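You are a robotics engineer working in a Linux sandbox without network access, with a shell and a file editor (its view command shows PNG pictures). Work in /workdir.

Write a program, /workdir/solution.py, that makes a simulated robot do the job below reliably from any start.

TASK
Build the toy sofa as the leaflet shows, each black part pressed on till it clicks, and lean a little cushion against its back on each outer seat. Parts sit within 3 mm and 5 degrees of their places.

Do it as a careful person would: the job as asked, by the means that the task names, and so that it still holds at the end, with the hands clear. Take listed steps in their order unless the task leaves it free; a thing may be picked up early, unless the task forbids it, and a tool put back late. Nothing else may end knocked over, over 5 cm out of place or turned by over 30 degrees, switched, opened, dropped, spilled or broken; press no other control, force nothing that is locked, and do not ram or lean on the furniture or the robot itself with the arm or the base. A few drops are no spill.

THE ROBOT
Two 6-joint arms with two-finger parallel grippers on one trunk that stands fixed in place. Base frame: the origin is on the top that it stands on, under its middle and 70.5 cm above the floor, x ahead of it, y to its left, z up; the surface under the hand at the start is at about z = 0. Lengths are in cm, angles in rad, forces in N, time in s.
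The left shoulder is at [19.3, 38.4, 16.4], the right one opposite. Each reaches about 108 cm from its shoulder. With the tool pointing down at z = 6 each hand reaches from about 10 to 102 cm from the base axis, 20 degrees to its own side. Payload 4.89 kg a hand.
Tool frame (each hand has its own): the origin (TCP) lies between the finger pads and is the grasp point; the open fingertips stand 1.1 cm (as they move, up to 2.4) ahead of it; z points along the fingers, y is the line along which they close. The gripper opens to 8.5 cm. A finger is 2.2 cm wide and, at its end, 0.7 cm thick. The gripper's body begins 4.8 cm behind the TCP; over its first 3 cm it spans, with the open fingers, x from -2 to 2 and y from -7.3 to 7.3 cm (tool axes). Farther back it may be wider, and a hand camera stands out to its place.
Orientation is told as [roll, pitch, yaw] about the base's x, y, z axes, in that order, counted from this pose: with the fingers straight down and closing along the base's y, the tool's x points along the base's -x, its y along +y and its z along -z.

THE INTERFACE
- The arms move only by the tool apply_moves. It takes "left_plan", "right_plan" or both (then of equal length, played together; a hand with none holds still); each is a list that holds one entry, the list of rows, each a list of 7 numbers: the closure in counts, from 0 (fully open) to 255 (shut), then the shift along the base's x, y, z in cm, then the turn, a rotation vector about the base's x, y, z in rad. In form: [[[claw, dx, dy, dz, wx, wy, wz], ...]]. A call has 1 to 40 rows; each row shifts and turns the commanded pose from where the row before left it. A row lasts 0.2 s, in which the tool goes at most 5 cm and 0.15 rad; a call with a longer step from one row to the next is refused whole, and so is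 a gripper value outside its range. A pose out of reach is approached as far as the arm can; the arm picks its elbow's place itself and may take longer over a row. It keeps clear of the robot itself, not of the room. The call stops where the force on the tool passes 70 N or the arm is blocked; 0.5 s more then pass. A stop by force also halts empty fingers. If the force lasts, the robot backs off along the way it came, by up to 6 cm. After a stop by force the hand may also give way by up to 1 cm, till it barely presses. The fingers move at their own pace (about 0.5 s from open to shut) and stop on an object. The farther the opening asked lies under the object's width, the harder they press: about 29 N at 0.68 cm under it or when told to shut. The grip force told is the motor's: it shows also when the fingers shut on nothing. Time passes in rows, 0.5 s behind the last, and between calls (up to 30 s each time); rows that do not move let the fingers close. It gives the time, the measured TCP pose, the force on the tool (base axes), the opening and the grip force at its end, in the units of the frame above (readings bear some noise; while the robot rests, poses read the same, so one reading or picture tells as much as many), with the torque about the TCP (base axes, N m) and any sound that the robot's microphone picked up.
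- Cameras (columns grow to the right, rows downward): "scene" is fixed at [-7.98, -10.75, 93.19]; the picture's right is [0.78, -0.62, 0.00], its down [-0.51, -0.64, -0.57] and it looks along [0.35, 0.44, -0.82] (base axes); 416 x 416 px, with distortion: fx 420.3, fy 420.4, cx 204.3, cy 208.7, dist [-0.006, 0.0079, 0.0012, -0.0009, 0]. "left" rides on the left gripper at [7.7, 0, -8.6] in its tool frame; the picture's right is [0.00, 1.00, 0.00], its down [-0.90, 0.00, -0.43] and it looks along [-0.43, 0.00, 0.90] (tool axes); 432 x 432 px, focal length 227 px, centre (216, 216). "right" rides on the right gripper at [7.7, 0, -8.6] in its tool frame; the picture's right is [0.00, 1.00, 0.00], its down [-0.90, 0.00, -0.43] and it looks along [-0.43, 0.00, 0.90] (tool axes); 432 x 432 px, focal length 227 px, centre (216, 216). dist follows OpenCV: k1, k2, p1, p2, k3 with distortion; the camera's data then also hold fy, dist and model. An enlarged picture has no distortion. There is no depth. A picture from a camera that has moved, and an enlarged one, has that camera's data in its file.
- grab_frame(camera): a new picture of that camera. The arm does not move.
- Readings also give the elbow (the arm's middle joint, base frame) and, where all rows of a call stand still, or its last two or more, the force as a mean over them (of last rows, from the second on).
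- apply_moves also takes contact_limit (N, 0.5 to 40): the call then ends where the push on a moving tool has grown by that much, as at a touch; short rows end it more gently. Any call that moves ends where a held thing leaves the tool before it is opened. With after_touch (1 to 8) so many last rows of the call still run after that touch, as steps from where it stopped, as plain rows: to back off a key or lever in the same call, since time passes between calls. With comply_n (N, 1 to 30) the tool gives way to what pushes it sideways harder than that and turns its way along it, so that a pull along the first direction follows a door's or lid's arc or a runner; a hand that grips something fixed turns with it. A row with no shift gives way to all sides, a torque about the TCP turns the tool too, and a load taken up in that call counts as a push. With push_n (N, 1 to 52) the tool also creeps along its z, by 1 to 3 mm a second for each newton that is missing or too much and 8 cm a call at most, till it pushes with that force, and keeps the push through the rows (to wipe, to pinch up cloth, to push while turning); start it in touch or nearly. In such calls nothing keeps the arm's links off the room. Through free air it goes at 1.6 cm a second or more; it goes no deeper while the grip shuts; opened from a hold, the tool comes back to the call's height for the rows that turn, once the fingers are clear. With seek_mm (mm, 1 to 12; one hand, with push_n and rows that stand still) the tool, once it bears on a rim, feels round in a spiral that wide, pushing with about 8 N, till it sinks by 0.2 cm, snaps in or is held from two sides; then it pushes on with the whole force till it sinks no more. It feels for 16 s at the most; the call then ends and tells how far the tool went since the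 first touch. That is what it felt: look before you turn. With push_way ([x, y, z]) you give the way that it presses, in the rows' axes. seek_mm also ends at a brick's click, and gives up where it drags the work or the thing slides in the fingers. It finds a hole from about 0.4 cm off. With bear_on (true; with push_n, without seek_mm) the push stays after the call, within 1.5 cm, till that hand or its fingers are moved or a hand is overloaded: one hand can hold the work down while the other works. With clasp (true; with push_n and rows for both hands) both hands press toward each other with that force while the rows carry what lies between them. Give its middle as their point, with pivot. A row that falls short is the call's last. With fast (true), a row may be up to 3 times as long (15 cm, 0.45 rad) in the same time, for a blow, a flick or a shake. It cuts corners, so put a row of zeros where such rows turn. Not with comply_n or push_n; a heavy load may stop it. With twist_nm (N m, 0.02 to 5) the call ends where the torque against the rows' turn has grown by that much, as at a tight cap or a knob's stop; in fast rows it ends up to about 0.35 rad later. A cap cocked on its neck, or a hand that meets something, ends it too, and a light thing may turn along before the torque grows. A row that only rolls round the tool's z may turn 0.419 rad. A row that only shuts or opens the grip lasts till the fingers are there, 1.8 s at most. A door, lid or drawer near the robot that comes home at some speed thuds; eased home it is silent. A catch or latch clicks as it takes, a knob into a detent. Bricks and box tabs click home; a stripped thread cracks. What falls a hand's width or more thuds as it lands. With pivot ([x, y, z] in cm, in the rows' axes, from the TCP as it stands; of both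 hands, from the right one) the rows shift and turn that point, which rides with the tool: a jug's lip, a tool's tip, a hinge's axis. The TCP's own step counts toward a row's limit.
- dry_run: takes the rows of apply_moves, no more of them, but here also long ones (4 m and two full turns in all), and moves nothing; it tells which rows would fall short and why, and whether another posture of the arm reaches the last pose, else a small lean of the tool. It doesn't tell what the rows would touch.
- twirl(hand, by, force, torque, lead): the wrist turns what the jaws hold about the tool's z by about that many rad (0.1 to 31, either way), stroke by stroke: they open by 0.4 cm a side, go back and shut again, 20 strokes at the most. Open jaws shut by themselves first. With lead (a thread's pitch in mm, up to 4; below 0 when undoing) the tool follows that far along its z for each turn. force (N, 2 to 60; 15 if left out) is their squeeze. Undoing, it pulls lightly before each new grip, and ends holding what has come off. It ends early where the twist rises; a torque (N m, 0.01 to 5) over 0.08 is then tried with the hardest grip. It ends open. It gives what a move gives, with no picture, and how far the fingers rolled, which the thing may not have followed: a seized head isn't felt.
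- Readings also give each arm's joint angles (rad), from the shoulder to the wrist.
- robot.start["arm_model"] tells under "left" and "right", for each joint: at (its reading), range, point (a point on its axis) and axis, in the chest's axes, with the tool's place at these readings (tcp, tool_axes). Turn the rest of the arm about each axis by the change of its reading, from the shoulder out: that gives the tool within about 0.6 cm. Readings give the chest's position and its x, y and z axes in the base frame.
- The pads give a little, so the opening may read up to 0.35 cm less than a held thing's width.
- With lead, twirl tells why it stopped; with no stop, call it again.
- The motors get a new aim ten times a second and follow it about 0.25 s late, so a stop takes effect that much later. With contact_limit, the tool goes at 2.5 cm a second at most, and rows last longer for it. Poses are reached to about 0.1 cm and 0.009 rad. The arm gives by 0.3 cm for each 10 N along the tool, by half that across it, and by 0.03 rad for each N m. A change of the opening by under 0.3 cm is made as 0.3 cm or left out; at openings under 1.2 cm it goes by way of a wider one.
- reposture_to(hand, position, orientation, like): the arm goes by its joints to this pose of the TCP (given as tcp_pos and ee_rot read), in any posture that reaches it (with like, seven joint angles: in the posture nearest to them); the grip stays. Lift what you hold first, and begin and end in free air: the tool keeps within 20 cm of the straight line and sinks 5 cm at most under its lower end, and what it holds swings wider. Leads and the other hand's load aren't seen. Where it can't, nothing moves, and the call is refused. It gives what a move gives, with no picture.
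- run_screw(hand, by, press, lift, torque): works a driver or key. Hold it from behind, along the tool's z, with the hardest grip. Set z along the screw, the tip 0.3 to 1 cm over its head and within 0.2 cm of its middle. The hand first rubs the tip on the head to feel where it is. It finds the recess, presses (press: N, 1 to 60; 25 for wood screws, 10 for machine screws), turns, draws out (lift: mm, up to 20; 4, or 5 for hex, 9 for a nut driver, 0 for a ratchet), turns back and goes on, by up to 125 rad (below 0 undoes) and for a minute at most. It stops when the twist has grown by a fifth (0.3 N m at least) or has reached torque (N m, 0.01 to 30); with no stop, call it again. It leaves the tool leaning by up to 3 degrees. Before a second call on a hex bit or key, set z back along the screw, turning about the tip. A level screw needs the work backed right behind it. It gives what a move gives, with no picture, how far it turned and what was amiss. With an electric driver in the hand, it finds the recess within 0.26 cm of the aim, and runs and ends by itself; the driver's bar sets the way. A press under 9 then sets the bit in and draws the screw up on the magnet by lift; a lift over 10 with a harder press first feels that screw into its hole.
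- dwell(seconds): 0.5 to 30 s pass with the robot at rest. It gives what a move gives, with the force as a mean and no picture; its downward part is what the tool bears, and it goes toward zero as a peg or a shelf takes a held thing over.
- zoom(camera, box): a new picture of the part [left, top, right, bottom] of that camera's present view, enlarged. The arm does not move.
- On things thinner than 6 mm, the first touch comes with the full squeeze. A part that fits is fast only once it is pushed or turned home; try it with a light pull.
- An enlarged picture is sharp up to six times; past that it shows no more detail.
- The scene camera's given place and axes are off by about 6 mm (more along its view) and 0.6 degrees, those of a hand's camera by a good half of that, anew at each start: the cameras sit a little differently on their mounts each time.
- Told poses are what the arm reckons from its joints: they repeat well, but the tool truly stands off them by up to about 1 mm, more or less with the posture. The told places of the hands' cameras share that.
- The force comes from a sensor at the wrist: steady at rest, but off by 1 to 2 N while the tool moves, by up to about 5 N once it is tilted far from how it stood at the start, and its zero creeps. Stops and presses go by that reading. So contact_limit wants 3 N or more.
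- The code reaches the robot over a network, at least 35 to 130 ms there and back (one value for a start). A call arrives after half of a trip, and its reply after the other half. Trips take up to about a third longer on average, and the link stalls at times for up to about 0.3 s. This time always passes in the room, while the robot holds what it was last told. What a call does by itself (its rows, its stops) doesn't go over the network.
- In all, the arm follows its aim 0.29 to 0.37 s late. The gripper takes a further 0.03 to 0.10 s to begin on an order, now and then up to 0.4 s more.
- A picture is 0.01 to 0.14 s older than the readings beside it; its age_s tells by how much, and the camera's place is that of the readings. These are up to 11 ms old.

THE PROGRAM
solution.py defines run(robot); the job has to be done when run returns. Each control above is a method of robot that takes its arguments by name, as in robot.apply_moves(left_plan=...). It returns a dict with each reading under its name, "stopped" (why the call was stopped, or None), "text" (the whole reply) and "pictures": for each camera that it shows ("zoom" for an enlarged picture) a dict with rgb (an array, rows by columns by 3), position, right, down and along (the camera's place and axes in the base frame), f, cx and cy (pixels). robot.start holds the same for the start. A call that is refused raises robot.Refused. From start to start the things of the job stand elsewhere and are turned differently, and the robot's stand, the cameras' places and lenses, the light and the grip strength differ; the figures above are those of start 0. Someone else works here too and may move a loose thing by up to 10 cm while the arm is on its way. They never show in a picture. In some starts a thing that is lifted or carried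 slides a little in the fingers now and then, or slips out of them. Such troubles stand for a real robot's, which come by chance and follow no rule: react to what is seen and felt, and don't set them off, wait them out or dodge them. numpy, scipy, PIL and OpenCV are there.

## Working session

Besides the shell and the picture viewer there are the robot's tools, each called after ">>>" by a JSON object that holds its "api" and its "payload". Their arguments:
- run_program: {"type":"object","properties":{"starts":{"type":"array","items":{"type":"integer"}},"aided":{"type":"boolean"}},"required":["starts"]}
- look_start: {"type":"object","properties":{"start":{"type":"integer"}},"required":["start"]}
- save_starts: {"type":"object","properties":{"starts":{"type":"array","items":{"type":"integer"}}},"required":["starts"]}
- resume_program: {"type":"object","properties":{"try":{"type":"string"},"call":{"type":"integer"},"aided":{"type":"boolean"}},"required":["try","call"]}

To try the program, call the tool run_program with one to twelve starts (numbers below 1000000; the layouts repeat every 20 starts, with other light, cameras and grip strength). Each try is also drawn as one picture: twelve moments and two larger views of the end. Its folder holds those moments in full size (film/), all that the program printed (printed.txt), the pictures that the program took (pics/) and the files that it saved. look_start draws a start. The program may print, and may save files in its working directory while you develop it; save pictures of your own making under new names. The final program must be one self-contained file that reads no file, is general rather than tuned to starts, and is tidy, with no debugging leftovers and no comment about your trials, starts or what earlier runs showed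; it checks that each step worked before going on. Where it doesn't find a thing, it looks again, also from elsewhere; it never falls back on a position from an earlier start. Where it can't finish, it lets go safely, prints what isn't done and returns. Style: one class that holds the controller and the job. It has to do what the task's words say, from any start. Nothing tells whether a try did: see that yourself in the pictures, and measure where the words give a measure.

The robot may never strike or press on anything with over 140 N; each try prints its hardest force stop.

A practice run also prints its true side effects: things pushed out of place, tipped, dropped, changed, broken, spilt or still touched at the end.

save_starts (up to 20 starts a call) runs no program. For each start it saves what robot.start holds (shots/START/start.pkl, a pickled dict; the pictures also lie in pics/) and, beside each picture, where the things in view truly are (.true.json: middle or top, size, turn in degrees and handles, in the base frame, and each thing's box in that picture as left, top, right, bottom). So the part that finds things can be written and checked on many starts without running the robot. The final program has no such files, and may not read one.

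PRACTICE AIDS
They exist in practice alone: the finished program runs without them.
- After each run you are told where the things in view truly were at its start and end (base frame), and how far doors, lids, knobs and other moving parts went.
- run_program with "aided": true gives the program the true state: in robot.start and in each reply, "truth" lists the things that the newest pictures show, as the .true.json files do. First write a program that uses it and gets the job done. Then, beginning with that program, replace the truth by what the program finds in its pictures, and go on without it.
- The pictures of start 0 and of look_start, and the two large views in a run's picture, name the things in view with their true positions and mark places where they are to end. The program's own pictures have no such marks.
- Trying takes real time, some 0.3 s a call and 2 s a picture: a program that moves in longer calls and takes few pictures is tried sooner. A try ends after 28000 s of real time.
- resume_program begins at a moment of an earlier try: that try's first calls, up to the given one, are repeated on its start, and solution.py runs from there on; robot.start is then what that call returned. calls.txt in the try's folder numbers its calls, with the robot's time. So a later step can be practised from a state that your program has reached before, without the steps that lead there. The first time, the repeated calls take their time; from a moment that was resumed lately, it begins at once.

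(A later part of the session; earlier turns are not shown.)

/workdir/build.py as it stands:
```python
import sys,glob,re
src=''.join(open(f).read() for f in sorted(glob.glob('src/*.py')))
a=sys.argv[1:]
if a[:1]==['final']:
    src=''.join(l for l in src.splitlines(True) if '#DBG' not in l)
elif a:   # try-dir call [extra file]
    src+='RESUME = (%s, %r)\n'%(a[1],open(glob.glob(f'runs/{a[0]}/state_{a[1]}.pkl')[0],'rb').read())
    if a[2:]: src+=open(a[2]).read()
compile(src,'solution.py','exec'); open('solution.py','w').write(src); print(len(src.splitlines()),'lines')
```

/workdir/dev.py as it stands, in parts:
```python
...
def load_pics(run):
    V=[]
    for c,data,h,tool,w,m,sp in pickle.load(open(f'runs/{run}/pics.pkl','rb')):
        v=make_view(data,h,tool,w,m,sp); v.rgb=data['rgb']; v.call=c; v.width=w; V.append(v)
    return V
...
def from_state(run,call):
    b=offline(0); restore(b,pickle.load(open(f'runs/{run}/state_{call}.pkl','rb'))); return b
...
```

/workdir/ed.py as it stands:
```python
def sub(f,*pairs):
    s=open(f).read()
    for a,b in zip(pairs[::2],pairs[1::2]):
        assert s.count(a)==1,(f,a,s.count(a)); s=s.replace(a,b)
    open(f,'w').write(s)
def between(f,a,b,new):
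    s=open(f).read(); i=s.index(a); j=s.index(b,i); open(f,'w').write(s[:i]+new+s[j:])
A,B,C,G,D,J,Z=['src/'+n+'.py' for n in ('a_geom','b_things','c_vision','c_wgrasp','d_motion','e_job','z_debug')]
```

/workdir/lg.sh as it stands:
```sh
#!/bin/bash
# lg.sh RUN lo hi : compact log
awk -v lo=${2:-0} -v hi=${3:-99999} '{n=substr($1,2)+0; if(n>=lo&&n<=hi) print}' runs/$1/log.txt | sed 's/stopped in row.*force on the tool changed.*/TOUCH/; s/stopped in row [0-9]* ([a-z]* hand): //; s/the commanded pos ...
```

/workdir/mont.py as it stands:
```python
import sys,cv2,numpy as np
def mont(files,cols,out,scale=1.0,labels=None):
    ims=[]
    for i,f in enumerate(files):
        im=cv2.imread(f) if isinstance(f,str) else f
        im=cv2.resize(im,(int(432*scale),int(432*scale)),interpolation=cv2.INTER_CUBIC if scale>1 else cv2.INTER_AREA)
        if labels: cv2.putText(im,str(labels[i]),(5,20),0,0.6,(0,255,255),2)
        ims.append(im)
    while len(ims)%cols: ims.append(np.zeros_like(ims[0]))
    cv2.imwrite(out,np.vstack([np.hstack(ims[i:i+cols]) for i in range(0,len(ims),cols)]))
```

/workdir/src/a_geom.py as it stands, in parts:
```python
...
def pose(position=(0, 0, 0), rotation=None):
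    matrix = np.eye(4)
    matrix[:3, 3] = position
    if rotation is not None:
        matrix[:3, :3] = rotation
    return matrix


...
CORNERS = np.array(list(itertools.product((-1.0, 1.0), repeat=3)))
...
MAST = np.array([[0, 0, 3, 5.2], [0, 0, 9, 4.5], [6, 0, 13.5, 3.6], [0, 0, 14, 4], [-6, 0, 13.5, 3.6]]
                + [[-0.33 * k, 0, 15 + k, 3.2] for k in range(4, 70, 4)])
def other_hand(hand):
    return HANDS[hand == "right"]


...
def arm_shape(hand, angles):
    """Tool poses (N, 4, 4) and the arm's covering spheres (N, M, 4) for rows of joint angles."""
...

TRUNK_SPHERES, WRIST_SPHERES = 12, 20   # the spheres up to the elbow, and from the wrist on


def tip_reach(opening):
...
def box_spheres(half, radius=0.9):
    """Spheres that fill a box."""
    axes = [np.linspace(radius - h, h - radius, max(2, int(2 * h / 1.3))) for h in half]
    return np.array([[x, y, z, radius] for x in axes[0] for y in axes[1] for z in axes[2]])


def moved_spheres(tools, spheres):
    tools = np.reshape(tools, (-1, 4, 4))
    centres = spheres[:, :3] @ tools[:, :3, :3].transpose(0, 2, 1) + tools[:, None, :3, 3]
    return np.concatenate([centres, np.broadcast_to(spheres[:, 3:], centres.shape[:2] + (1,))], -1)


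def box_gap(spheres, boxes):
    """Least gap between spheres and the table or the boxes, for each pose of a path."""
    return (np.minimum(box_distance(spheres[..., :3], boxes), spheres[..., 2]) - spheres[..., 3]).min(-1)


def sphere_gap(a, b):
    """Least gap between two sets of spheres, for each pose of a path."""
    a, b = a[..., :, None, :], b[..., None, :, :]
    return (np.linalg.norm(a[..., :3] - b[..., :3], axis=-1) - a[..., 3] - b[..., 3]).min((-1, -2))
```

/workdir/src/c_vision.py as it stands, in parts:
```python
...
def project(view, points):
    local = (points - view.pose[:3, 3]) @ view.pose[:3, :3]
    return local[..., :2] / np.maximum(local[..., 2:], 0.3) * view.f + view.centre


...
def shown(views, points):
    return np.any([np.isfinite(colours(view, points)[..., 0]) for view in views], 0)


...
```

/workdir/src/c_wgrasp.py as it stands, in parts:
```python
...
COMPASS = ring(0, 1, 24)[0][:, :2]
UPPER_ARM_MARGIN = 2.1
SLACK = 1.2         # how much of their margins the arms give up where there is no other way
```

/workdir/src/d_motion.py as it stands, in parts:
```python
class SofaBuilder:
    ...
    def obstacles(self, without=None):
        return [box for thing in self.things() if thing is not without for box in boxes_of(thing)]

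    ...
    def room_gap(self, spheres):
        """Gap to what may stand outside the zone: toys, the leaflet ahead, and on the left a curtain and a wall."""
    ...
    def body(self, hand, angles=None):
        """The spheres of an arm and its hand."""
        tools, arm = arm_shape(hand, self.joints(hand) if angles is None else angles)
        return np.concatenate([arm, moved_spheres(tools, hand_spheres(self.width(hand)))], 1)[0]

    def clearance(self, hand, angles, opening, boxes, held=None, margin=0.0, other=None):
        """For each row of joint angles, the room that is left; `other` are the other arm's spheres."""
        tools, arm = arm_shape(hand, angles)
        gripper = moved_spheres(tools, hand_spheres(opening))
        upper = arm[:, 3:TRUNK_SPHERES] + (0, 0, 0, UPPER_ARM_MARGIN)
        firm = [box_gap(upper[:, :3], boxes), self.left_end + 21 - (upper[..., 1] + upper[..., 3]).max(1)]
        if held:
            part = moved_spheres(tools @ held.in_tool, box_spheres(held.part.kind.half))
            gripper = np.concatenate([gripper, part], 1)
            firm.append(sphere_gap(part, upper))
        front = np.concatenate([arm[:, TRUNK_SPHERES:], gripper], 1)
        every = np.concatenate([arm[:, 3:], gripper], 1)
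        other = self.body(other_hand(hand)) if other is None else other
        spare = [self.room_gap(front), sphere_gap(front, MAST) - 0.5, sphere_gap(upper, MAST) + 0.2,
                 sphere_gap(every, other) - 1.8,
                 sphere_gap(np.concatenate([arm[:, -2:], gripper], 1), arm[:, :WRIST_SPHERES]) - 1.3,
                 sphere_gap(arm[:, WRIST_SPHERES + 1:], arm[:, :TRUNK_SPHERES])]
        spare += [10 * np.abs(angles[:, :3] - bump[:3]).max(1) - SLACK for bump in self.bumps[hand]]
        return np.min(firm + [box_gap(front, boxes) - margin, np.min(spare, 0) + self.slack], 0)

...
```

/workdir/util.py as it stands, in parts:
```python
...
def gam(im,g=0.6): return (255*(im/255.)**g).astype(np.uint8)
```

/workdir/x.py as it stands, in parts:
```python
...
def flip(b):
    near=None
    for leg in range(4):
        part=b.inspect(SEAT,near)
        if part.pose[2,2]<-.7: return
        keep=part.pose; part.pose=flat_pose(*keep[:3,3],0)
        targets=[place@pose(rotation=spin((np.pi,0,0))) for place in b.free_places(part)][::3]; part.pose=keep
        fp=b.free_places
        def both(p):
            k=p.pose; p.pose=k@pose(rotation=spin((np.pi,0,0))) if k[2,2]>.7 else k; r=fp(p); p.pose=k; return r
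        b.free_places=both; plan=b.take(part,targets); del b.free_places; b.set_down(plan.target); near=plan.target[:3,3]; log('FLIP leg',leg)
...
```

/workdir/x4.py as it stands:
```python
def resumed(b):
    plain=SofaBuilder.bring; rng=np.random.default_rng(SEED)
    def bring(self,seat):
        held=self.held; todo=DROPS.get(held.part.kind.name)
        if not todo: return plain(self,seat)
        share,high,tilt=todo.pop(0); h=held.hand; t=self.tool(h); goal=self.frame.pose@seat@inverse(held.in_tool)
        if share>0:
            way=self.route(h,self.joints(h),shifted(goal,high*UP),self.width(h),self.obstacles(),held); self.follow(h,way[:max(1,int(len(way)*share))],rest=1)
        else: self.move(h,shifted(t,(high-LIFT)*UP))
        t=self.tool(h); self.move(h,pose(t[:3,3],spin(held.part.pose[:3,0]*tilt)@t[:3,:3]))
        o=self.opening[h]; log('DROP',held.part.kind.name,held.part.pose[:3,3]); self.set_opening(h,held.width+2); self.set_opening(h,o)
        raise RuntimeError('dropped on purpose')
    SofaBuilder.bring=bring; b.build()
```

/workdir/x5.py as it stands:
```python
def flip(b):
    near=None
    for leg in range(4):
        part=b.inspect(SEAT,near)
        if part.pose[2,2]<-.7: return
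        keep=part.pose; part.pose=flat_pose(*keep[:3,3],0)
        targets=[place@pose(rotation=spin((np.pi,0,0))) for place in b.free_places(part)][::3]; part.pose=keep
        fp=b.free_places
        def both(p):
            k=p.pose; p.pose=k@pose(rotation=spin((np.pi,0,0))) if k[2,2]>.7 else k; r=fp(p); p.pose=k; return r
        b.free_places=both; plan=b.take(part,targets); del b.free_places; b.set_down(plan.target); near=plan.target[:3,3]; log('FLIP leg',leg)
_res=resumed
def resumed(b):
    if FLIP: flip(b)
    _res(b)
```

>>> {"api": "resume_program", "payload": {"try": "021_start16", "call": 54}}

```text
start 16: the program ran to its end; ended at 202 s after 53 calls; force stops 0; side effects: none; picture: runs/023_start16/film.png
truly, at the start (base frame, cm): toy sofa frame middle [29.0, 1.4, 1.8], turned 167.0 degrees; toy cushion middle [47.5, -13.5, 2.8], turned -90.0 degrees; toy cushion middle [47.5, -20.9, 2.8], turned -90.0 degrees; toy sofa seat middle [24.2, -21.3, 1.5], turned 176.0 degrees; toy sofa seat middle [32.1, -15.8, 1.5], turned -89.0 degrees; toy sofa seat middle [40.8, -18.6, 1.5], turned -92.0 degrees; toy sofa arm middle [21.9, 13.8, 1.1], turned 166.0 degrees; toy sofa arm middle [23.9, 42.7, 1.6], turned -14.0 degrees; toy sofa back middle [33.9, 33.1, 4.2], turned -93.0 degrees; toy head roll middle [24.9, 33.6, 1.7], turned -79.0 degrees; green and orange spiky ball middle [57.9, 36.9, 5.9], turned 11.0 degrees; teal fish ball middle [47.8, 38.4, 5.2], turned -90.0 degrees; grey plush raccoon middle [71.9, 32.6, 9.0]; pink and blue spiky ball middle [53.5, 46.9, 5.9], turned 13.0 degrees; clear scalloped dish middle [53.1, 40.8, 1.5], turned -90.0 degrees; toy sofa leaflet middle [64.6, -2.3, 13.3], turned -94.0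 degrees
truly, at the end (base frame, cm): toy sofa frame middle [29.0, 1.4, 1.8], turned 167.0 degrees; toy cushion middle [47.5, -13.5, 2.8], turned -90.0 degrees; toy cushion middle [47.5, -20.9, 2.8], turned -90.0 degrees; toy sofa seat middle [24.2, -21.3, 1.5], turned 176.0 degrees; toy sofa seat middle [32.1, -15.8, 1.5], turned -89.0 degrees; toy sofa seat middle [31.5, -22.1, 3.3], turned 180.0 degrees; toy sofa arm middle [21.9, 13.8, 1.1], turned 166.0 degrees; toy sofa arm middle [23.8, 42.8, 1.6], turned -14.0 degrees; toy sofa back middle [33.8, 33.3, 4.2], turned -93.0 degrees; toy head roll middle [24.8, 33.7, 1.7], turned -79.0 degrees; tray of sofa seats middle [35.0, -17.2, 0.8], turned -90.0 degrees; green stacking ring middle [36.5, -31.5, 0.9], turned -90.0 degrees; blue stacking ring middle [28.5, -37.0, 0.9], turned -90.0 degrees; yellow stacking ring middle [50.0, -32.5, 6.1], turned -90.0 degrees; orange stacking ring middle [50.0, -32.5, 4.3], turned -90.0 degrees; red stacking ring middle [50.0, -32.5, 2.5], turned -90.0 degrees
VER), plan.onward):
       ~~~~~~~~~~~^^^^^^^^^^^^^^^^^^^^^^^^^^^^^^^^^^^^^^^^^^^^^^^^^^^^^^^^^^^^^^^
  File "solution.py", line 1012, in travel
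    raise RuntimeError(f"the {hand} hand was stopped on its way: {stopped}")
RuntimeError: the left hand was stopped on its way: stopped in row 28 (left hand): the arm was blocked (forearm on something outside); the commanded pose is now the measured one
```

```bash
cd /workdir && ./lg.sh $(ls runs | tail -1) 0 9999 150 | grep -v "check frame\|in hand\|hover\|gripped\|sank\|lowered\|stock\|seek" | head -120
```

```text
[59 110s] inspected seat [ 40.8 -18.69 1.5 ] top [0. 0. 1.] x [-1. 0.04 0. ] proof 0.747 score 0.952
[63 125s] plan left cost 9.596 width 5.6 grasp [1.44 0. 1.44] [-0.71 0. -0.71] tilts 0.785 0.785 to [ 40.57 -17.44 3.3 ]
[75 146s] FLIP leg 0
[84 160s] inspected seat [ 40.52 -17.37 3.3 ] top [-0.5 0.87 0. ] x [ 0. 0. -1.] proof 1.365 score 0.997
[86 166s] plan left cost 5.853 width 5.6 grasp [-1.16 0. 0. ] [1. 0. 0.] tilts 0.0 0.0 to [ 31.57 -21.94 3.3 ]
[98 189s] FLIP leg 1
[104 194s] inspected seat [ 31.56 -22.18 3.3 ] top [ 0. -1. -0.] x [-0. -0. 1.] proof 1.0 score 0.881
[106 202s] > the arm was blocked (forearm on something outside); None [0.66 0.59 2.22 3.64 0.83 2.51]
[106 202s] !! the left forearm leant on something, up to 87 N [0.66 0.59 2.22 3.64 0.83 2.51]
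[106 202s] Traceback (most recent call last):
 File "solution.py", line 1784, in debug_run
 resumed(b) #DBG
 ~~~~~~~^^^
 File "solution.py", line 1820, in resumed
 if FLIP: flip(b)
 ~~~~^^^
 File "solution.py", line 1817, in flip
 b.free_places=both; plan=b.take(part,targets); del b.free_places; b.set_down(plan.target); near=plan.target[:3,3]; log('FLIP leg',leg)
 ~~~~~~^^^^^^^^^^^^^^
 File "solution.py", line 1458, in take
 plan = self.approach(part, targets)
 File "solution.py", line 1429, in approach
 if self.travel(plan.hand, backed(part.pose @ plan.grasp, HOVER), plan.onward):
 ~~~~~~~~~~~^^^^^^^^^^^^^^^^^^^^^^^^^^^^^^^^^^^^^^^^^^^^^^^^^^^^^^^^^^^^^^^
 File "solution.py", line 1012, in travel
 raise RuntimeError(f"the {hand} hand was stopped on its way: {stopped}")
RuntimeError: the left hand was stopped on its way: the arm was blocked (forearm on something outside); e measured one

[106 202s] end; cpu 11.298 pics 10
```

```bash
cd /workdir && cat t15.py | head -20; cat > t21.py <<'E'
exec(open('dev.py').read())
b=from_state('021_start16',54); q=np.array([0.66,0.59,2.22,3.64,0.83,2.51]); t,arm=arm_shape('left',q); print(t[0]); boxes=b.obstacles()
for k,s in enumerate(arm[0]): print(k,s,'%.1f'%box_gap(s[None,None],boxes)[0])
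E
python3 t21.py; ls runs/023_start16/film
```

```text
exec(open('dev.py').read())
import re
out=[]
for run in sys.argv[1:]:
  for c,data,h,tool,w,m,sp in pickle.load(open(f'runs/{run}/pics.pkl','rb')):
    v=make_view(data,h,tool,w,m,sp[:0]); n=len(sp)-WRIST_SPHERES-len(MAST)
    for S in (sp[:12],sp[n:n+12]):
        d=(S[4,:3]-v.pose[:3,3])@v.pose[:3,2]
        if d>8 and shown([v],S[4,:3]+3*SPHERE_POINTS).mean()>.6:
            out.append((unit(v.pose[:3,3]-S[4,:3])[2],run,c,v,S,data))
out.sort(key=lambda e:e[0]); print([(round(e[0],2),e[1],e[2]) for e in out]); ims=[]
for e in out[:8]:
    _,run,c,v,S,data=e; im=cv2.resize(gam(data['rgb'][:,:,::-1].copy(),.6),(432,432)); k=432/data['rgb'].shape[0]
    for s in S[:8]:
        t=unit(v.pose[:3,3]-s[:3]); a=unit(np.cross(t,[.3,.2,.9])); b=np.cross(t,a); an=np.linspace(0,6.283,60)[:,None]; D=np.linalg.norm(v.pose[:3,3]-s[:3])
        P=s[:3]+t*s[3]**2/D+s[3]*np.sqrt(max(1-s[3]**2/D**2,0))*(np.cos(an)*a+np.sin(an)*b)
        cv2.polylines(im,[(project(v,P)*k).clip(-3000,3000).astype(np.int32)],False,(0,0,255),1)
    cv2.putText(im,'%s %d'%(run,c),(4,16),0,.5,(0,255,255),1); ims.append(im)
while len(ims)%4: ims.append(ims[0]*0)
cv2.imwrite('v/a.png',np.vstack([np.hstack(ims[k:k+4]) for k in range(0,len(ims),4)]))
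[[ -0.07  -1.     0.02  32.27]
 [ -0.5    0.02  -0.87 -16.03]
 [  0.86  -0.07  -0.5    9.98]
 [  0.     0.     0.     1.  ]]
0 [ 6.  42.   3.4  7.6] -4.2
1 [ 6.  42.  10.4  6.2] 4.2
2 [ 6.  42.  17.4  6.3] 11.1
3 [ 1.71 36.47 16.4   6.1 ] 10.3
4 [-3.2  30.15 16.4   6.6 ] 9.8
5 [ 0.21 29.03 21.44  6.2 ] 15.2
6 [ 2.88 26.96 26.49  5.2 ] 21.3
7 [ 5.54 24.88 31.53  5.2 ] 26.3
8 [ 8.21 22.81 36.58  5.2 ] 31.1
9 [10.88 20.74 41.62  5.2 ] 35.0
10 [13.55 18.67 46.67  5.2 ] 38.7
11 [16.22 16.6  51.71  6.2 ] 41.5
12 [20.39 21.97 51.71  6.  ] 40.2
13 [24.07 26.71 51.71  6.  ] 39.0
14 [25.69 25.83 46.42  4.6 ] 35.1
15 [27.13 24.71 41.13  4.6 ] 29.8
16 [28.57 23.6  35.83  4.6 ] 24.4
17 [30.01 22.48 30.54  4.6 ] 19.0
18 [31.45 21.36 25.24  4.6 ] 13.6
19 [32.89 20.24 19.95  4.6 ] 8.4
20 [35.37 20.47 14.65  4.5 ] 3.3
21 [30.78 14.54 14.65  4.5 ] 6.2
22 [26.55  9.09 14.65  4.5 ] 8.0
23 [25.75  9.71 13.54  4.5 ] 6.7
24 [29.21  7.02 18.34  4.5 ] 11.1
25 [31.85  6.26 22.78  4.5 ] 15.3
26 [31.94  1.49 20.04  4.5 ] 12.3
27 [32.02 -2.85 17.55  4.5 ] 9.7
00_0s.png
01_13s.png
02_33s.png
03_53s.png
04_74s.png
05_86s.png
06_106s.png
07_125s.png
08_140s.png
09_160s.png
10_191s.png
11_202s.png
```

View /workdir/runs/023_start16/film.png

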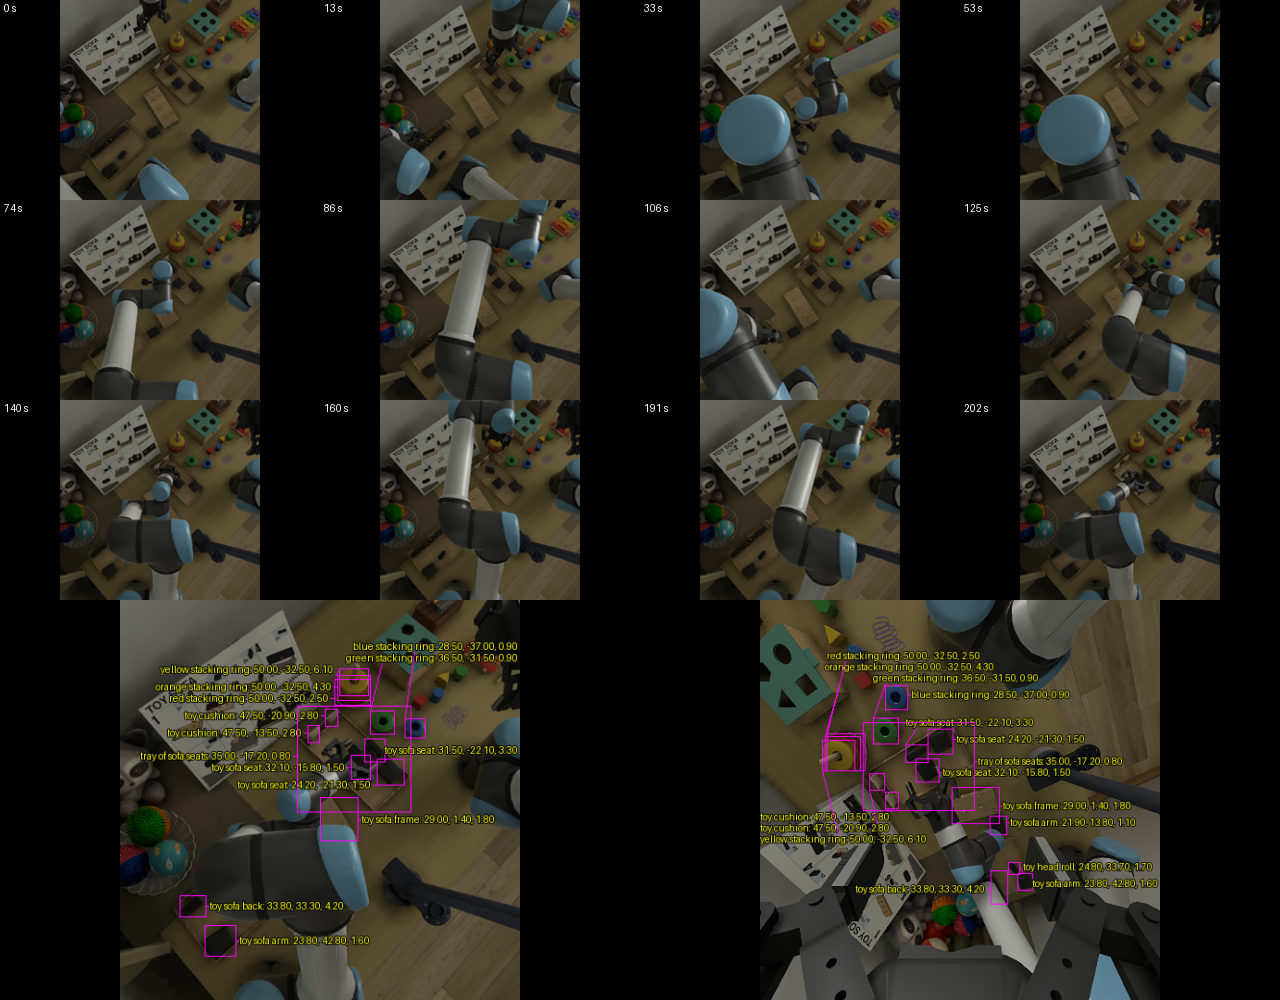

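```bash
cd /workdir && python3 - <<'E'
exec(open('/workdir/ed.py').read())
sub(A,'''TRUNK_SPHERES, WRIST_SPHERES = 12, 20   # the spheres up to the elbow, and from the wrist on
''','''TRUNK_SPHERES, WRIST_SPHERES = 12, 20   # the spheres up to the elbow, and from the wrist on
BULK = np.r_[[0] * 3, [2.1] * 11, [3.0] * 6, 3.8, [2.2] * 6, 1.2][:, None]   # what an arm needs beyond each sphere
''')
sub(G,'UPPER_ARM_MARGIN = 2.1\n','')
between(D,'''        upper = arm[:, 3:TRUNK_SPHERES]''','''        spare += [10''','''        bulky, sunk = arm + BULK * (0, 0, 0, 1), arm - BULK * (0, 0, 1, 0)
        upper = bulky[:, 3:TRUNK_SPHERES]
        firm = [box_gap(upper[:, :3], boxes), box_gap(bulky[:, TRUNK_SPHERES:], boxes),
                self.left_end + 21 - (upper[..., 1] + upper[..., 3]).max(1)]
        if held:
            part = moved_spheres(tools @ held.in_tool, box_spheres(held.part.kind.half))
            gripper = np.concatenate([gripper, part], 1)
            firm.append(sphere_gap(part, upper))
        every = np.concatenate([arm[:, 3:], gripper], 1)
        other = self.body(other_hand(hand)) if other is None else other
        spare = [self.room_gap(np.concatenate([sunk[:, TRUNK_SPHERES:], gripper], 1)), sphere_gap(every, other) - 1.8,
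                 sphere_gap(every, MAST) - 0.5, sphere_gap(upper, MAST) + 0.2,
                 sphere_gap(np.concatenate([arm[:, -2:], gripper], 1), arm[:, :WRIST_SPHERES]) - 1.3,
                 sphere_gap(arm[:, WRIST_SPHERES + 1:], arm[:, :TRUNK_SPHERES])]
''')
sub(D,'box_gap(front, boxes) - margin','box_gap(gripper, boxes) - margin')
E
export OMP_NUM_THREADS=1 OPENBLAS_NUM_THREADS=1; (timeout 570 python3 t8.py 0 1 2 3 4 5 6 7 8 9 > v/o1.txt &  timeout 570 python3 t8.py 10 11 12 13 14 15 16 17 18 19 > v/o2.txt; wait); cat v/o1.txt v/o2.txt | sed 's/\[[0-9]*\]//g'
```

```text
0 16s lse:R0/0 rse:R0/0 mse:R0/0 lar:L0/0L30/60 rar:R0/0R45/45 bba:L0/0 hhe:L0/0 lcu:R15/1 rcu:R15/1
1 11s lse:L0/0 rse:L0/0 mse:L0/0 lar:R0/0R30/60 rar:R0/0 bba:R0/0 hhe:R0/0 lcu:L15/1 rcu:L15/1
2 14s lse:L0/0 rse:L0/0 mse:L0/0 lar:R0/0R60/30 rar:R0/0R60/30 bba:R0/0 hhe:R0/0 lcu:L15/1 rcu:L15/1
3 13s lse:L0/0 rse:L0/0 mse:L0/0 lar:L0/0L45/45 rar:L0/0R45/45 bba:R0/0 hhe:R0/0 lcu:L15/1 rcu:L15/1
4 11s lse:L0/0 rse:L0/0 mse:L0/0 lar:R0/0R45/45 rar:R0/0 bba:R0/0 hhe:R0/0 lcu:L15/1 rcu:L15/1
5 10s lse:L0/0 rse:L0/0 mse:R0/0 lar:R0/0L45/45 rar:R45/45 bba:R0/0 hhe:R0/0 lcu:L15/1 rcu:L15/1
6 11s lse:L0/0 rse:L0/0 mse:L0/0 lar:R0/0 rar:R30/60L0/0 bba:R0/0 hhe:R0/0 lcu:R15/1 rcu:L15/1
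7 10s lse:L0/0 rse:R0/0 mse:L0/0 lar:L0/0 rar:L15/15L45/45 bba:L0/0 hhe:L15/15 lcu:L15/1 rcu:R15/1
8 27s lse:L0/0 rse:L0/0 mse:L0/0 lar:R0/0R60/30 rar:SLACKR30/60L0/0 bba:R0/0 hhe:R0/0 lcu:L15/1 rcu:L15/1
9 13s lse:L0/0 rse:L0/0 mse:R0/0 lar:R15/15R60/30 rar:R0/0L45/45 bba:R0/0 hhe:R0/0 lcu:R15/1 rcu:L15/1
10 12s lse:L0/0 rse:L0/0 mse:L0/0 lar:R0/0R60/30 rar:R15/15 bba:R0/0 hhe:R0/0 lcu:L15/1 rcu:L15/1
11 15s lse:L0/0 rse:L0/0 mse:L0/0 lar:R0/0R45/45 rar:R0/0R60/30 bba:R0/0 hhe:R0/0 lcu:R15/1 rcu:L15/1
12 10s lse:R0/0 rse:R0/0 mse:R0/0 lar:L15/15R60/30 rar:L45/45 bba:L0/0 hhe:L0/0 lcu:R15/1 rcu:R15/1
13 13s lse:L0/0 rse:L0/0 mse:R0/0 lar:R15/15R60/30 rar:R0/0R60/30 bba:R0/0 hhe:R0/0 lcu:R15/1 rcu:R15/1
14 10s lse:L0/0 rse:R0/0 mse:L0/0 lar:L15/15 rar:L15/15L45/45 bba:L0/0 hhe:L0/0 lcu:L15/1 rcu:R30/16
15 10s lse:L0/0 rse:L0/0 mse:L0/0 lar:R0/0 rar:L15/15R60/30 bba:R0/0 hhe:R0/0 lcu:L15/1 rcu:L15/1
16 11s lse:L0/0 rse:L0/0 mse:L0/0 lar:R30/60 rar:R15/15R45/45 bba:R0/0 hhe:R0/0 lcu:L15/1 rcu:L15/1
17 12s lse:R0/0 rse:R0/0 mse:R0/0 lar:L15/15 rar:L0/0R45/45 bba:L0/0 hhe:L0/0 lcu:R15/1 rcu:R15/7
18 13s lse:L0/0 rse:L0/0 mse:L0/0 lar:R0/0R60/30 rar:R45/45 bba:R0/0 hhe:R0/0 lcu:L15/1 rcu:L15/1
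19 15s lse:L0/0 rse:L0/0 mse:L0/0 lar:R0/0R60/30 rar:L0/0R60/30 bba:R0/0 hhe:R0/0 lcu:L15/1 rcu:L15/1
```

```bash
cd /workdir; sed -i 's/range(4):/range(6):/' x5.py; (cat x4.py x5.py; echo "SEED=0; FLIP=True; DROPS={'seat':[(1,6,.3),(1,9,.6)],'arm':[(1,6,.2)],'back':[(1,5,.15)],'head roll':[(1,5,.2)],'cushion':[(1,6,.3)]}") > x.py; python3 build.py 021_start16 54 x.py
```

```text
1823 lines
```

>>> {"api": "resume_program", "payload": {"try": "021_start16", "call": 54}}

```text
start 16: the program ran to its end; ended at 2886 s after 1363 calls; force stops 0; side effects: none; picture: runs/024_start16/film.png
truly, at the start (base frame, cm): toy sofa frame middle [29.0, 1.4, 1.8], turned 167.0 degrees; toy cushion middle [47.5, -13.5, 2.8], turned -90.0 degrees; toy cushion middle [47.5, -20.9, 2.8], turned -90.0 degrees; toy sofa seat middle [24.2, -21.3, 1.5], turned 176.0 degrees; toy sofa seat middle [32.1, -15.8, 1.5], turned -89.0 degrees; toy sofa seat middle [40.8, -18.6, 1.5], turned -92.0 degrees; toy sofa arm middle [21.9, 13.8, 1.1], turned 166.0 degrees; toy sofa arm middle [23.9, 42.7, 1.6], turned -14.0 degrees; toy sofa back middle [33.9, 33.1, 4.2], turned -93.0 degrees; toy head roll middle [24.9, 33.6, 1.7], turned -79.0 degrees; green and orange spiky ball middle [57.9, 36.9, 5.9], turned 11.0 degrees; teal fish ball middle [47.8, 38.4, 5.2], turned -90.0 degrees; grey plush raccoon middle [71.9, 32.6, 9.0]; pink and blue spiky ball middle [53.5, 46.9, 5.9], turned 13.0 degrees; clear scalloped dish middle [53.1, 40.8, 1.5], turned -90.0 degrees; toy sofa leaflet middle [64.6, -2.3, 13.3], turned -94.0 degrees
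truly, at the end (base frame, cm): toy sofa frame middle [28.8, 1.3, 1.8], turned 168.0 degrees; toy cushion middle [47.5, -13.5, 2.8], turned -90.0 degrees; toy cushion middle [47.5, -20.9, 2.8], turned -90.0 degrees; toy sofa seat middle [29.0, 1.9, 3.4], turned -103.0 degrees; toy sofa seat middle [34.6, 0.6, 3.4], turned -102.0 degrees; toy sofa seat middle [23.3, 3.1, 3.4], turned 167.0 degrees; toy sofa arm middle [19.4, 4.5, 4.7], turned -12.0 degrees; toy sofa arm middle [38.8, 0.2, 4.7], turned 168.0 degrees; toy sofa back middle [28.1, -2.1, 6.1], turned -12.0 degrees; toy head roll middle [30.3, 2.3, 5.5], turned 0.0 degrees
truly, parts that move: shape sorter lid turns from 0 (shut) to 115 (open) degrees: -0 at the start, -0 to -0 on the way, -0 at the end; left birch drawer slides from 0 (shut) to 304 (open) mm: 0 at the start, 0 to 0 on the way, 0 at the end; top grey drawer slides from 0 (shut) to 296 (open) mm: 0 at the start, 0 to 0 on the way, 0 at the end
Trying the left seat anew: dropped on purpose.
Trying the left seat anew: dropped on purpose.
Trying the left arm anew: dropped on purpose.
Trying the back anew: dropped on purpose.
Trying the head roll anew: dropped on purpose.
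Trying the head roll anew: no loose head roll was found.
Trying the head roll anew: no loose head roll was found.
Trying the head roll anew: no loose head roll was found.
Trying the head roll anew: no loose head roll was found.
Trying the head roll anew: no way was found to take the head roll.
Trying the head roll anew: no loose head roll was found.
Trying the head roll anew: no loose head roll was found.
Trying the head roll anew: no loose head roll was found.
Trying the head roll anew: no loose head roll was found.
Not done: head roll, left cushion, right cushion.
```

```bash
cd /workdir && ./lg.sh $(ls runs | tail -1) 0 9999 130 | grep -v "check frame\|in hand\|hover\|gripped\|sank\|lowered\|stock\|seek\|thud" | head -130
```

```text
[59 110s] inspected seat [ 40.76 -18.69 1.49] top [0. 0. 1.] x [-1. 0.04 0. ] proof 0.783 score 0.979
[63 127s] plan left cost 9.6 width 5.6 grasp [1.44 0. 1.44] [-0.71 0. -0.71] tilts 0.785 0.785 to [ 40.57 -17.44 3.3 ]
[75 148s] FLIP leg 0
[86 163s] inspected seat [ 40.62 -17.66 3.3 ] top [-0.5 0.87 0. ] x [-0. 0. -1.] proof 1.32 score 1.0
[90 176s] plan left cost 6.062 width 2.0 grasp [-1.58 0. 0. ] [ 1. -0. 0.] tilts 0.0 0.0 to [ 31.57 -21.94 3.3 ]
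[102 197s] FLIP leg 1
[108 204s] inspected seat [ 31.57 -21.98 3.3 ] top [ 0. -1. -0.] x [ 0. -0. 1.] proof 1.0 score 0.922
[112 214s] plan right cost 4.425 width 5.6 grasp [ 0.92 0. -1.6 ] [-0.5 0. 0.87] tilts 1.047 0.524 to [ 40.57 -17.44 1.5 ]
[124 236s] FLIP leg 2
[127 238s] inspected seat [ 40.55 -17.6 1.49] top [-0. 0. -1.] x [0.87 0.5 0. ] proof 1.0 score 0.998
[127 238s] ===== left seat
[130 240s] inspected seat [ 40.54 -17.61 1.49] top [ 0. 0. -1.] x [0.87 0.5 0. ] proof 1.0 score 0.999
[134 257s] plan left cost 9.68 width 5.6 grasp [-1.44 0. -1.44] [0.71 0. 0.71] tilts 0.785 0.785 to [ 40.57 -17.44 3.3 ]
[146 279s] ===== left seat
[152 286s] inspected seat [ 40.49 -17.35 3.3 ] top [ 0.5 -0.87 -0. ] x [-0. -0. 1.] proof 1.0 score 1.0
[154 294s] plan left cost 5.883 width 2.0 grasp [ 1.58 -0. 0. ] [-1. 0. 0.] tilts 0.0 0.0 to [ 31.57 -21.94 3.3 ]
[166 316s] ===== left seat
[175 329s] inspected seat [ 31.61 -22.03 3.3 ] top [0. 1. 0.] x [-0. 0. -1.] proof 1.381 score 0.839
[179 340s] plan right cost 4.426 width 5.6 grasp [-0.92 0. 1.6 ] [ 0.5 0. -0.87] tilts 1.047 0.524 to [23.53 3.26 3.4 ]
[186 359s] DROP seat [24.04 3.09 9.5 ]
[188 362s] MISHAP dropped on purpose 
[198 375s] frame search [(0.91, array([28.8, 1.4])), (0.69, array([38.4, -1. ]))]
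[214 412s] tray [(0.68, array([ 34.87, -17.64]), 0.0), (0.45, array([ 36.07, -17.64]), 0.0)]
[214 412s] tray [(0.67, array([28.93, 33.26]), 86.39999999999999), (0.38, array([24.13, 29.06]), 176.4)]
[214 412s] search for ['seat'] [ 8. 30.54 2. ]
[217 440s] search for ['seat'] [-1.46 28.86 2. ]
[218 440s] dry left [28.55 33.79 55.4 ] left hand would fall short: row 3, 4, 5, 6, 7 (row 3: the arm would meet the other arm; sh
[219 440s] dry left [22.97 25.03 55.4 ] left hand would fall short: row 4 (row 4: the arm would meet the other arm; short by 1.6 c
[219 440s] no look right [-1.46 28.86 2. ]
[224 450s] search for ['seat'] [ 7.25 33.65 2. ]
[226 454s] no look right [ 7.25 33.65 2. ]
[226 454s] no look left [ 7.25 33.65 2. ]
[226 454s] search for ['seat'] [14. 36.65 2. ]
[226 454s] no look right [14. 36.65 2. ]
[226 454s] no look left [14. 36.65 2. ]
[226 454s] search for ['seat'] [5.6 7.4 2. ]
[229 459s] search for ['seat'] [-4.5 38.9 2. ]
[234 468s] search for ['seat'] [15.5 44.9 2. ]
[235 468s] dry left [18. 21.22 55.4 ] left hand would fall short: row 7 (row 7: the arm would meet the other arm; short by 2.6 cm 
[237 471s] no look right [15.5 44.9 2. ]
[239 478s] no look left [15.5 44.9 2. ]
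[239 478s] search for ['seat'] [-3.4 45.8 2. ]
[239 478s] no look left [-3.4 45.8 2. ]
[241 480s] no look right [-3.4 45.8 2. ]
[241 480s] search for ['seat'] [11.75 50.15 2. ]
[241 480s] no look left [11.75 50.15 2. ]
[243 483s] no look right [11.75 50.15 2. ]
[243 483s] search for ['seat'] [ 5. -9.4 2. ]
[248 493s] search for ['seat'] [-2. 50.4 2. ]
[252 506s] search for ['seat'] [ 6.5 52.4 2. ]
[252 506s] no look left [ 6.5 52.4 2. ]
[254 513s] no look right [ 6.5 52.4 2. ]
[254 513s] search for ['seat'] [42.93 3.54 2. ]
[257 517s] search for ['seat'] [ 3.5 52.4 2. ]
[260 524s] ===== left seat
[260 524s] search for ['seat'] [23. 4.4 2. ]
[275 557s] propped 0.63 0.97 [25.52 2.67 4. ] 13.791
[275 557s] inspected seat [25.52 2.67 4. ] top [ 0.22 -0.08 0.97] x [-0.37 -0.93 0.01] proof 2.005 score 0.875
[277 561s] plan right cost 2.247 width 5.6 grasp [0. 0.5 1.26] [ 0. -0. -1.] tilts 0.241 0.0 to [23.26 3.22 3.4 ]
[284 575s] DROP seat [23.35 4.04 12.25]
[286 578s] MISHAP dropped on purpose 
[287 581s] ===== left seat
[287 581s] search for ['seat'] [23. 4.4 2. ]
[299 602s] propped 0.62 0.88 [23.64 3.9 4.17] 17.252
[299 602s] inspected seat [23.64 3.9 4.17] top [0.1 0.28 0.96] x [ 0.26 0.92 -0.3 ] proof 2.019 score 0.802
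[301 609s] plan right cost 2.543 width 5.6 grasp [-0.5 0. 1.26] [ 0. 0. -1.] tilts 0.301 0.0 to [23.26 3.22 3.4 ]
[319 637s] ===== right seat
[322 639s] inspected seat [ 32.12 -15.89 1.5 ] top [0. 0. 1.] x [-1. -0.02 0. ] proof 0.746 score 0.949
[324 642s] plan right cost 2.285 width 5.6 grasp [ 0. -0.5 1.26] [ 0. -0. -1.] tilts 0.0 0.0 to [34.77 0.65 3.4 ]
[340 661s] > None snap 
[340 661s] pushed [ 0.03 0.08 -0.06] [-4.1, -2.9, 17.5]
[342 666s] ===== middle seat
[351 680s] propped 0.83 0.82 [ 24.2 -21.4 1.38] 0.113
[351 680s] inspected seat [ 24.2 -21.4 1.42] top [-0. -0. 1.] x [-1. 0.08 -0. ] proof 2.278 score 0.813
[355 690s] plan left cost 2.255 width 5.6 grasp [0. 0. 1.46] [ 0. -0. -1.] tilts 0.0 0.0 to [29.16 1.87 3.4 ]
[373 715s] ===== left arm
[382 726s] inspected arm [21.91 13.71 1.09] top [-0.97 0.24 0. ] x [-0. -0. -1.] proof 1.061 score 0.993
[386 738s] plan right cost 5.266 width 6.6 grasp [-1.23 0. 1.29] [ 0.87 0. -0.5 ] tilts 0.524 1.047 to [19.57 4.51 4.7 ]
[393 753s] DROP arm [19.46 4.3 10.78]
[395 756s] MISHAP dropped on purpose 
[396 758s] ===== left arm
[396 758s] search for ['arm'] [20. 4.33 2. ]
[412 786s] propped 0.97 0.96 [13.57 -9.61 1.01] 1.19
[412 786s] inspected arm [13.55 -9.61 1.03] top [ 0.94 -0.33 0. ] x [-0. 0. 1.] proof 1.636 score 0.965
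[414 793s] plan left cost 4.358 width 6.6 grasp [1.04 0. 1.81] [-0.5 0. -0.87] tilts 1.047 0.524 to [19.57 4.51 4.7 ]
[429 815s] > TOUCH
[431 818s] ===== right arm
[432 818s] dry left [23.79 35.79 18.27] left hand would fall short: row 16 (row 16: the arm would meet the robot's body; short by 
[441 829s] inspected arm [23.93 42.89 1.6 ] top [ 0.98 -0.2 0. ] x [-0. 0. 1.] proof 0.0 score 0.873
[445 844s] plan right cost 8.003 width 4.6 grasp [2.35 0.63 0. ] [-0.97 -0.26 0. ] tilts 0.262 0.262 to [ 37.37 -17.64 1.6 ]
[457 866s] ===== right arm
[463 874s] inspected arm [ 37.34 -17.66 1.6 ] top [0.51 0.86 0. ] x [-0. 0. 1.] proof 1.0 score 0.938
[465 881s] plan right cost 5.182 width 6.6 grasp [1.08 0. 1.08] [-0.71 0. -0.71] tilts 0.785 0.785 to [38.98 0.23 4.7 ]
[482 909s] > None snap 
[482 909s] pushed [-0.01 -0.04 -0.25] [-1.0, -4.7, 18.0]
[484 914s] ===== back
[487 918s] inspected back [33.87 33.03 3.8 ] top [-0. 0. 1.] x [-0.05 -1. 0. ] proof 0.0 score 0.999
[489 922s] plan right cost 1.775 width 2.2 grasp [-0. 0. 2.07] [ 0. 0. -1.] tilts 0.0 0.0 to [28.27 -2.19 5.7 ]
[496 934s] DROP back [28.39 -1.93 10.65]
[498 938s] MISHAP dropped on purpose 
[507 954s] ===== back
[516 970s] propped 0.94 0.93 [33.91 33.16 3.68] 0.736
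[516 970s] inspected back [33.86 33.16 3.75] top [-0. 0. 1.] x [-0.05 -1. 0. ] proof 0.0 score 1.0
[518 975s] plan right cost 1.785 width 2.2 grasp [-0. 0. 2.07] [ 0. 0. -1.] tilts 0.0 0.0 to [28.27 -2.19 5.7 ]
[536 1002s] ===== head roll
[545 1018s] inspected head roll [24.88 33.5 1.7 ] top [-0. 0. 1.] x [ 0.19 -0.98 0. ] proof 0.0 score 0.969
[547 1023s] plan right cost 1.908 width 2.2 grasp [-0. 0. 1.67] [ 0. 0. -1.] tilts 0.0 0.0 to [28.06 -2.22 10.2 ]
[554 1036s] DROP head roll [28.11 -1.81 15.29]
[556 1039s] MISHAP dropped on purpose 
[556 1039s] ===== head roll
[556 1039s] search for ['head roll'] [29. -1.81 2. ]
[559 1042s] search for ['head roll'] [11.71 -1.98 2. ]
[564 1047s] search for ['head roll'] [29.95 17.3 2. ]
[569 1052s] search for ['head roll'] [45.5 -1.81 2. ]
[570 1052s] dry left [22.97 25.03 55.4 ] left hand would fall short: row 5 (row 5: the arm would meet the other arm; short by 1.0 
[573 1056s] search for ['head roll'] [ 28.86 -23.52 2. ]
[578 1062s] search for ['head roll'] [8.75 2.69 2. ]
[581 1066s] search for ['head roll'] [ 8. -4.81 2. ]
[586 1078s] search for ['head roll'] [ 45.5 -24.31 2. ]
[591 1087s] search for ['head roll'] [46. 18.69 2. ]
[596 1095s] search for ['head roll'] [ 3.06 -26.87 2. ]
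[601 1108s] search for ['head roll'] [ 5.35 28.02 2. ]
[607 1128s] search for ['head roll'] [39.5 35.36 2. ]
[612 1136s] search for ['head roll'] [ 8. -32.41 2. ]
[614 1143s] no look left [ 8. -32.41 2. ]
[616 1146s] no look right [ 8. -32.41 2. ]
[616 1146s] search for ['head roll'] [ 8.38 32.32 2. ]
[618 1148s] no look right [ 8.38 32.32 2. ]
[618 1148s] no look left [ 8.38 32.32 2. ]
[618 1148s] MISHAP no loose head roll was found 
```

```bash
cd /workdir && cat > t22.py <<'E'
exec(open('dev.py').read())
at=np.array([29.5,1.5,5]); ims=[]
for v in load_pics('024_start16'):
    if v.call>556 and shown([v],at+CORNERS*3).all():
        u=project(v,at); r=7*v.f/np.linalg.norm(v.pose[:3,3]-at)
        M=np.array([[200/r,0,200-u[0]*200/r],[0,200/r,200-u[1]*200/r]]); im=cv2.warpAffine(gam(v.rgb[:,:,::-1].copy(),.55),M,(400,400),flags=cv2.INTER_CUBIC)
        cv2.putText(im,'%d %s %.0f'%(v.call,v.hand,r),(4,16),0,.5,(0,0,255),1); ims.append((r,v.call,im))
ims.sort(key=lambda e:-e[0]); print([(round(e[0]),e[1]) for e in ims]); 
cv2.imwrite('v/a.png',np.hstack([e[2] for e in ims[:1]+ims[3:4]+[x for x in ims if x[1]==559]+ims[-5:-4]]))
E
python3 t22.py
```

```text
[(84, 1294), (83, 745), (83, 1094), (79, 813), (79, 1357), (78, 621), (77, 871), (77, 991), (77, 1237), (77, 1149), (77, 559), (77, 930), (77, 1202), (77, 1209), (76, 681), (75, 1050), (72, 1199)]
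```

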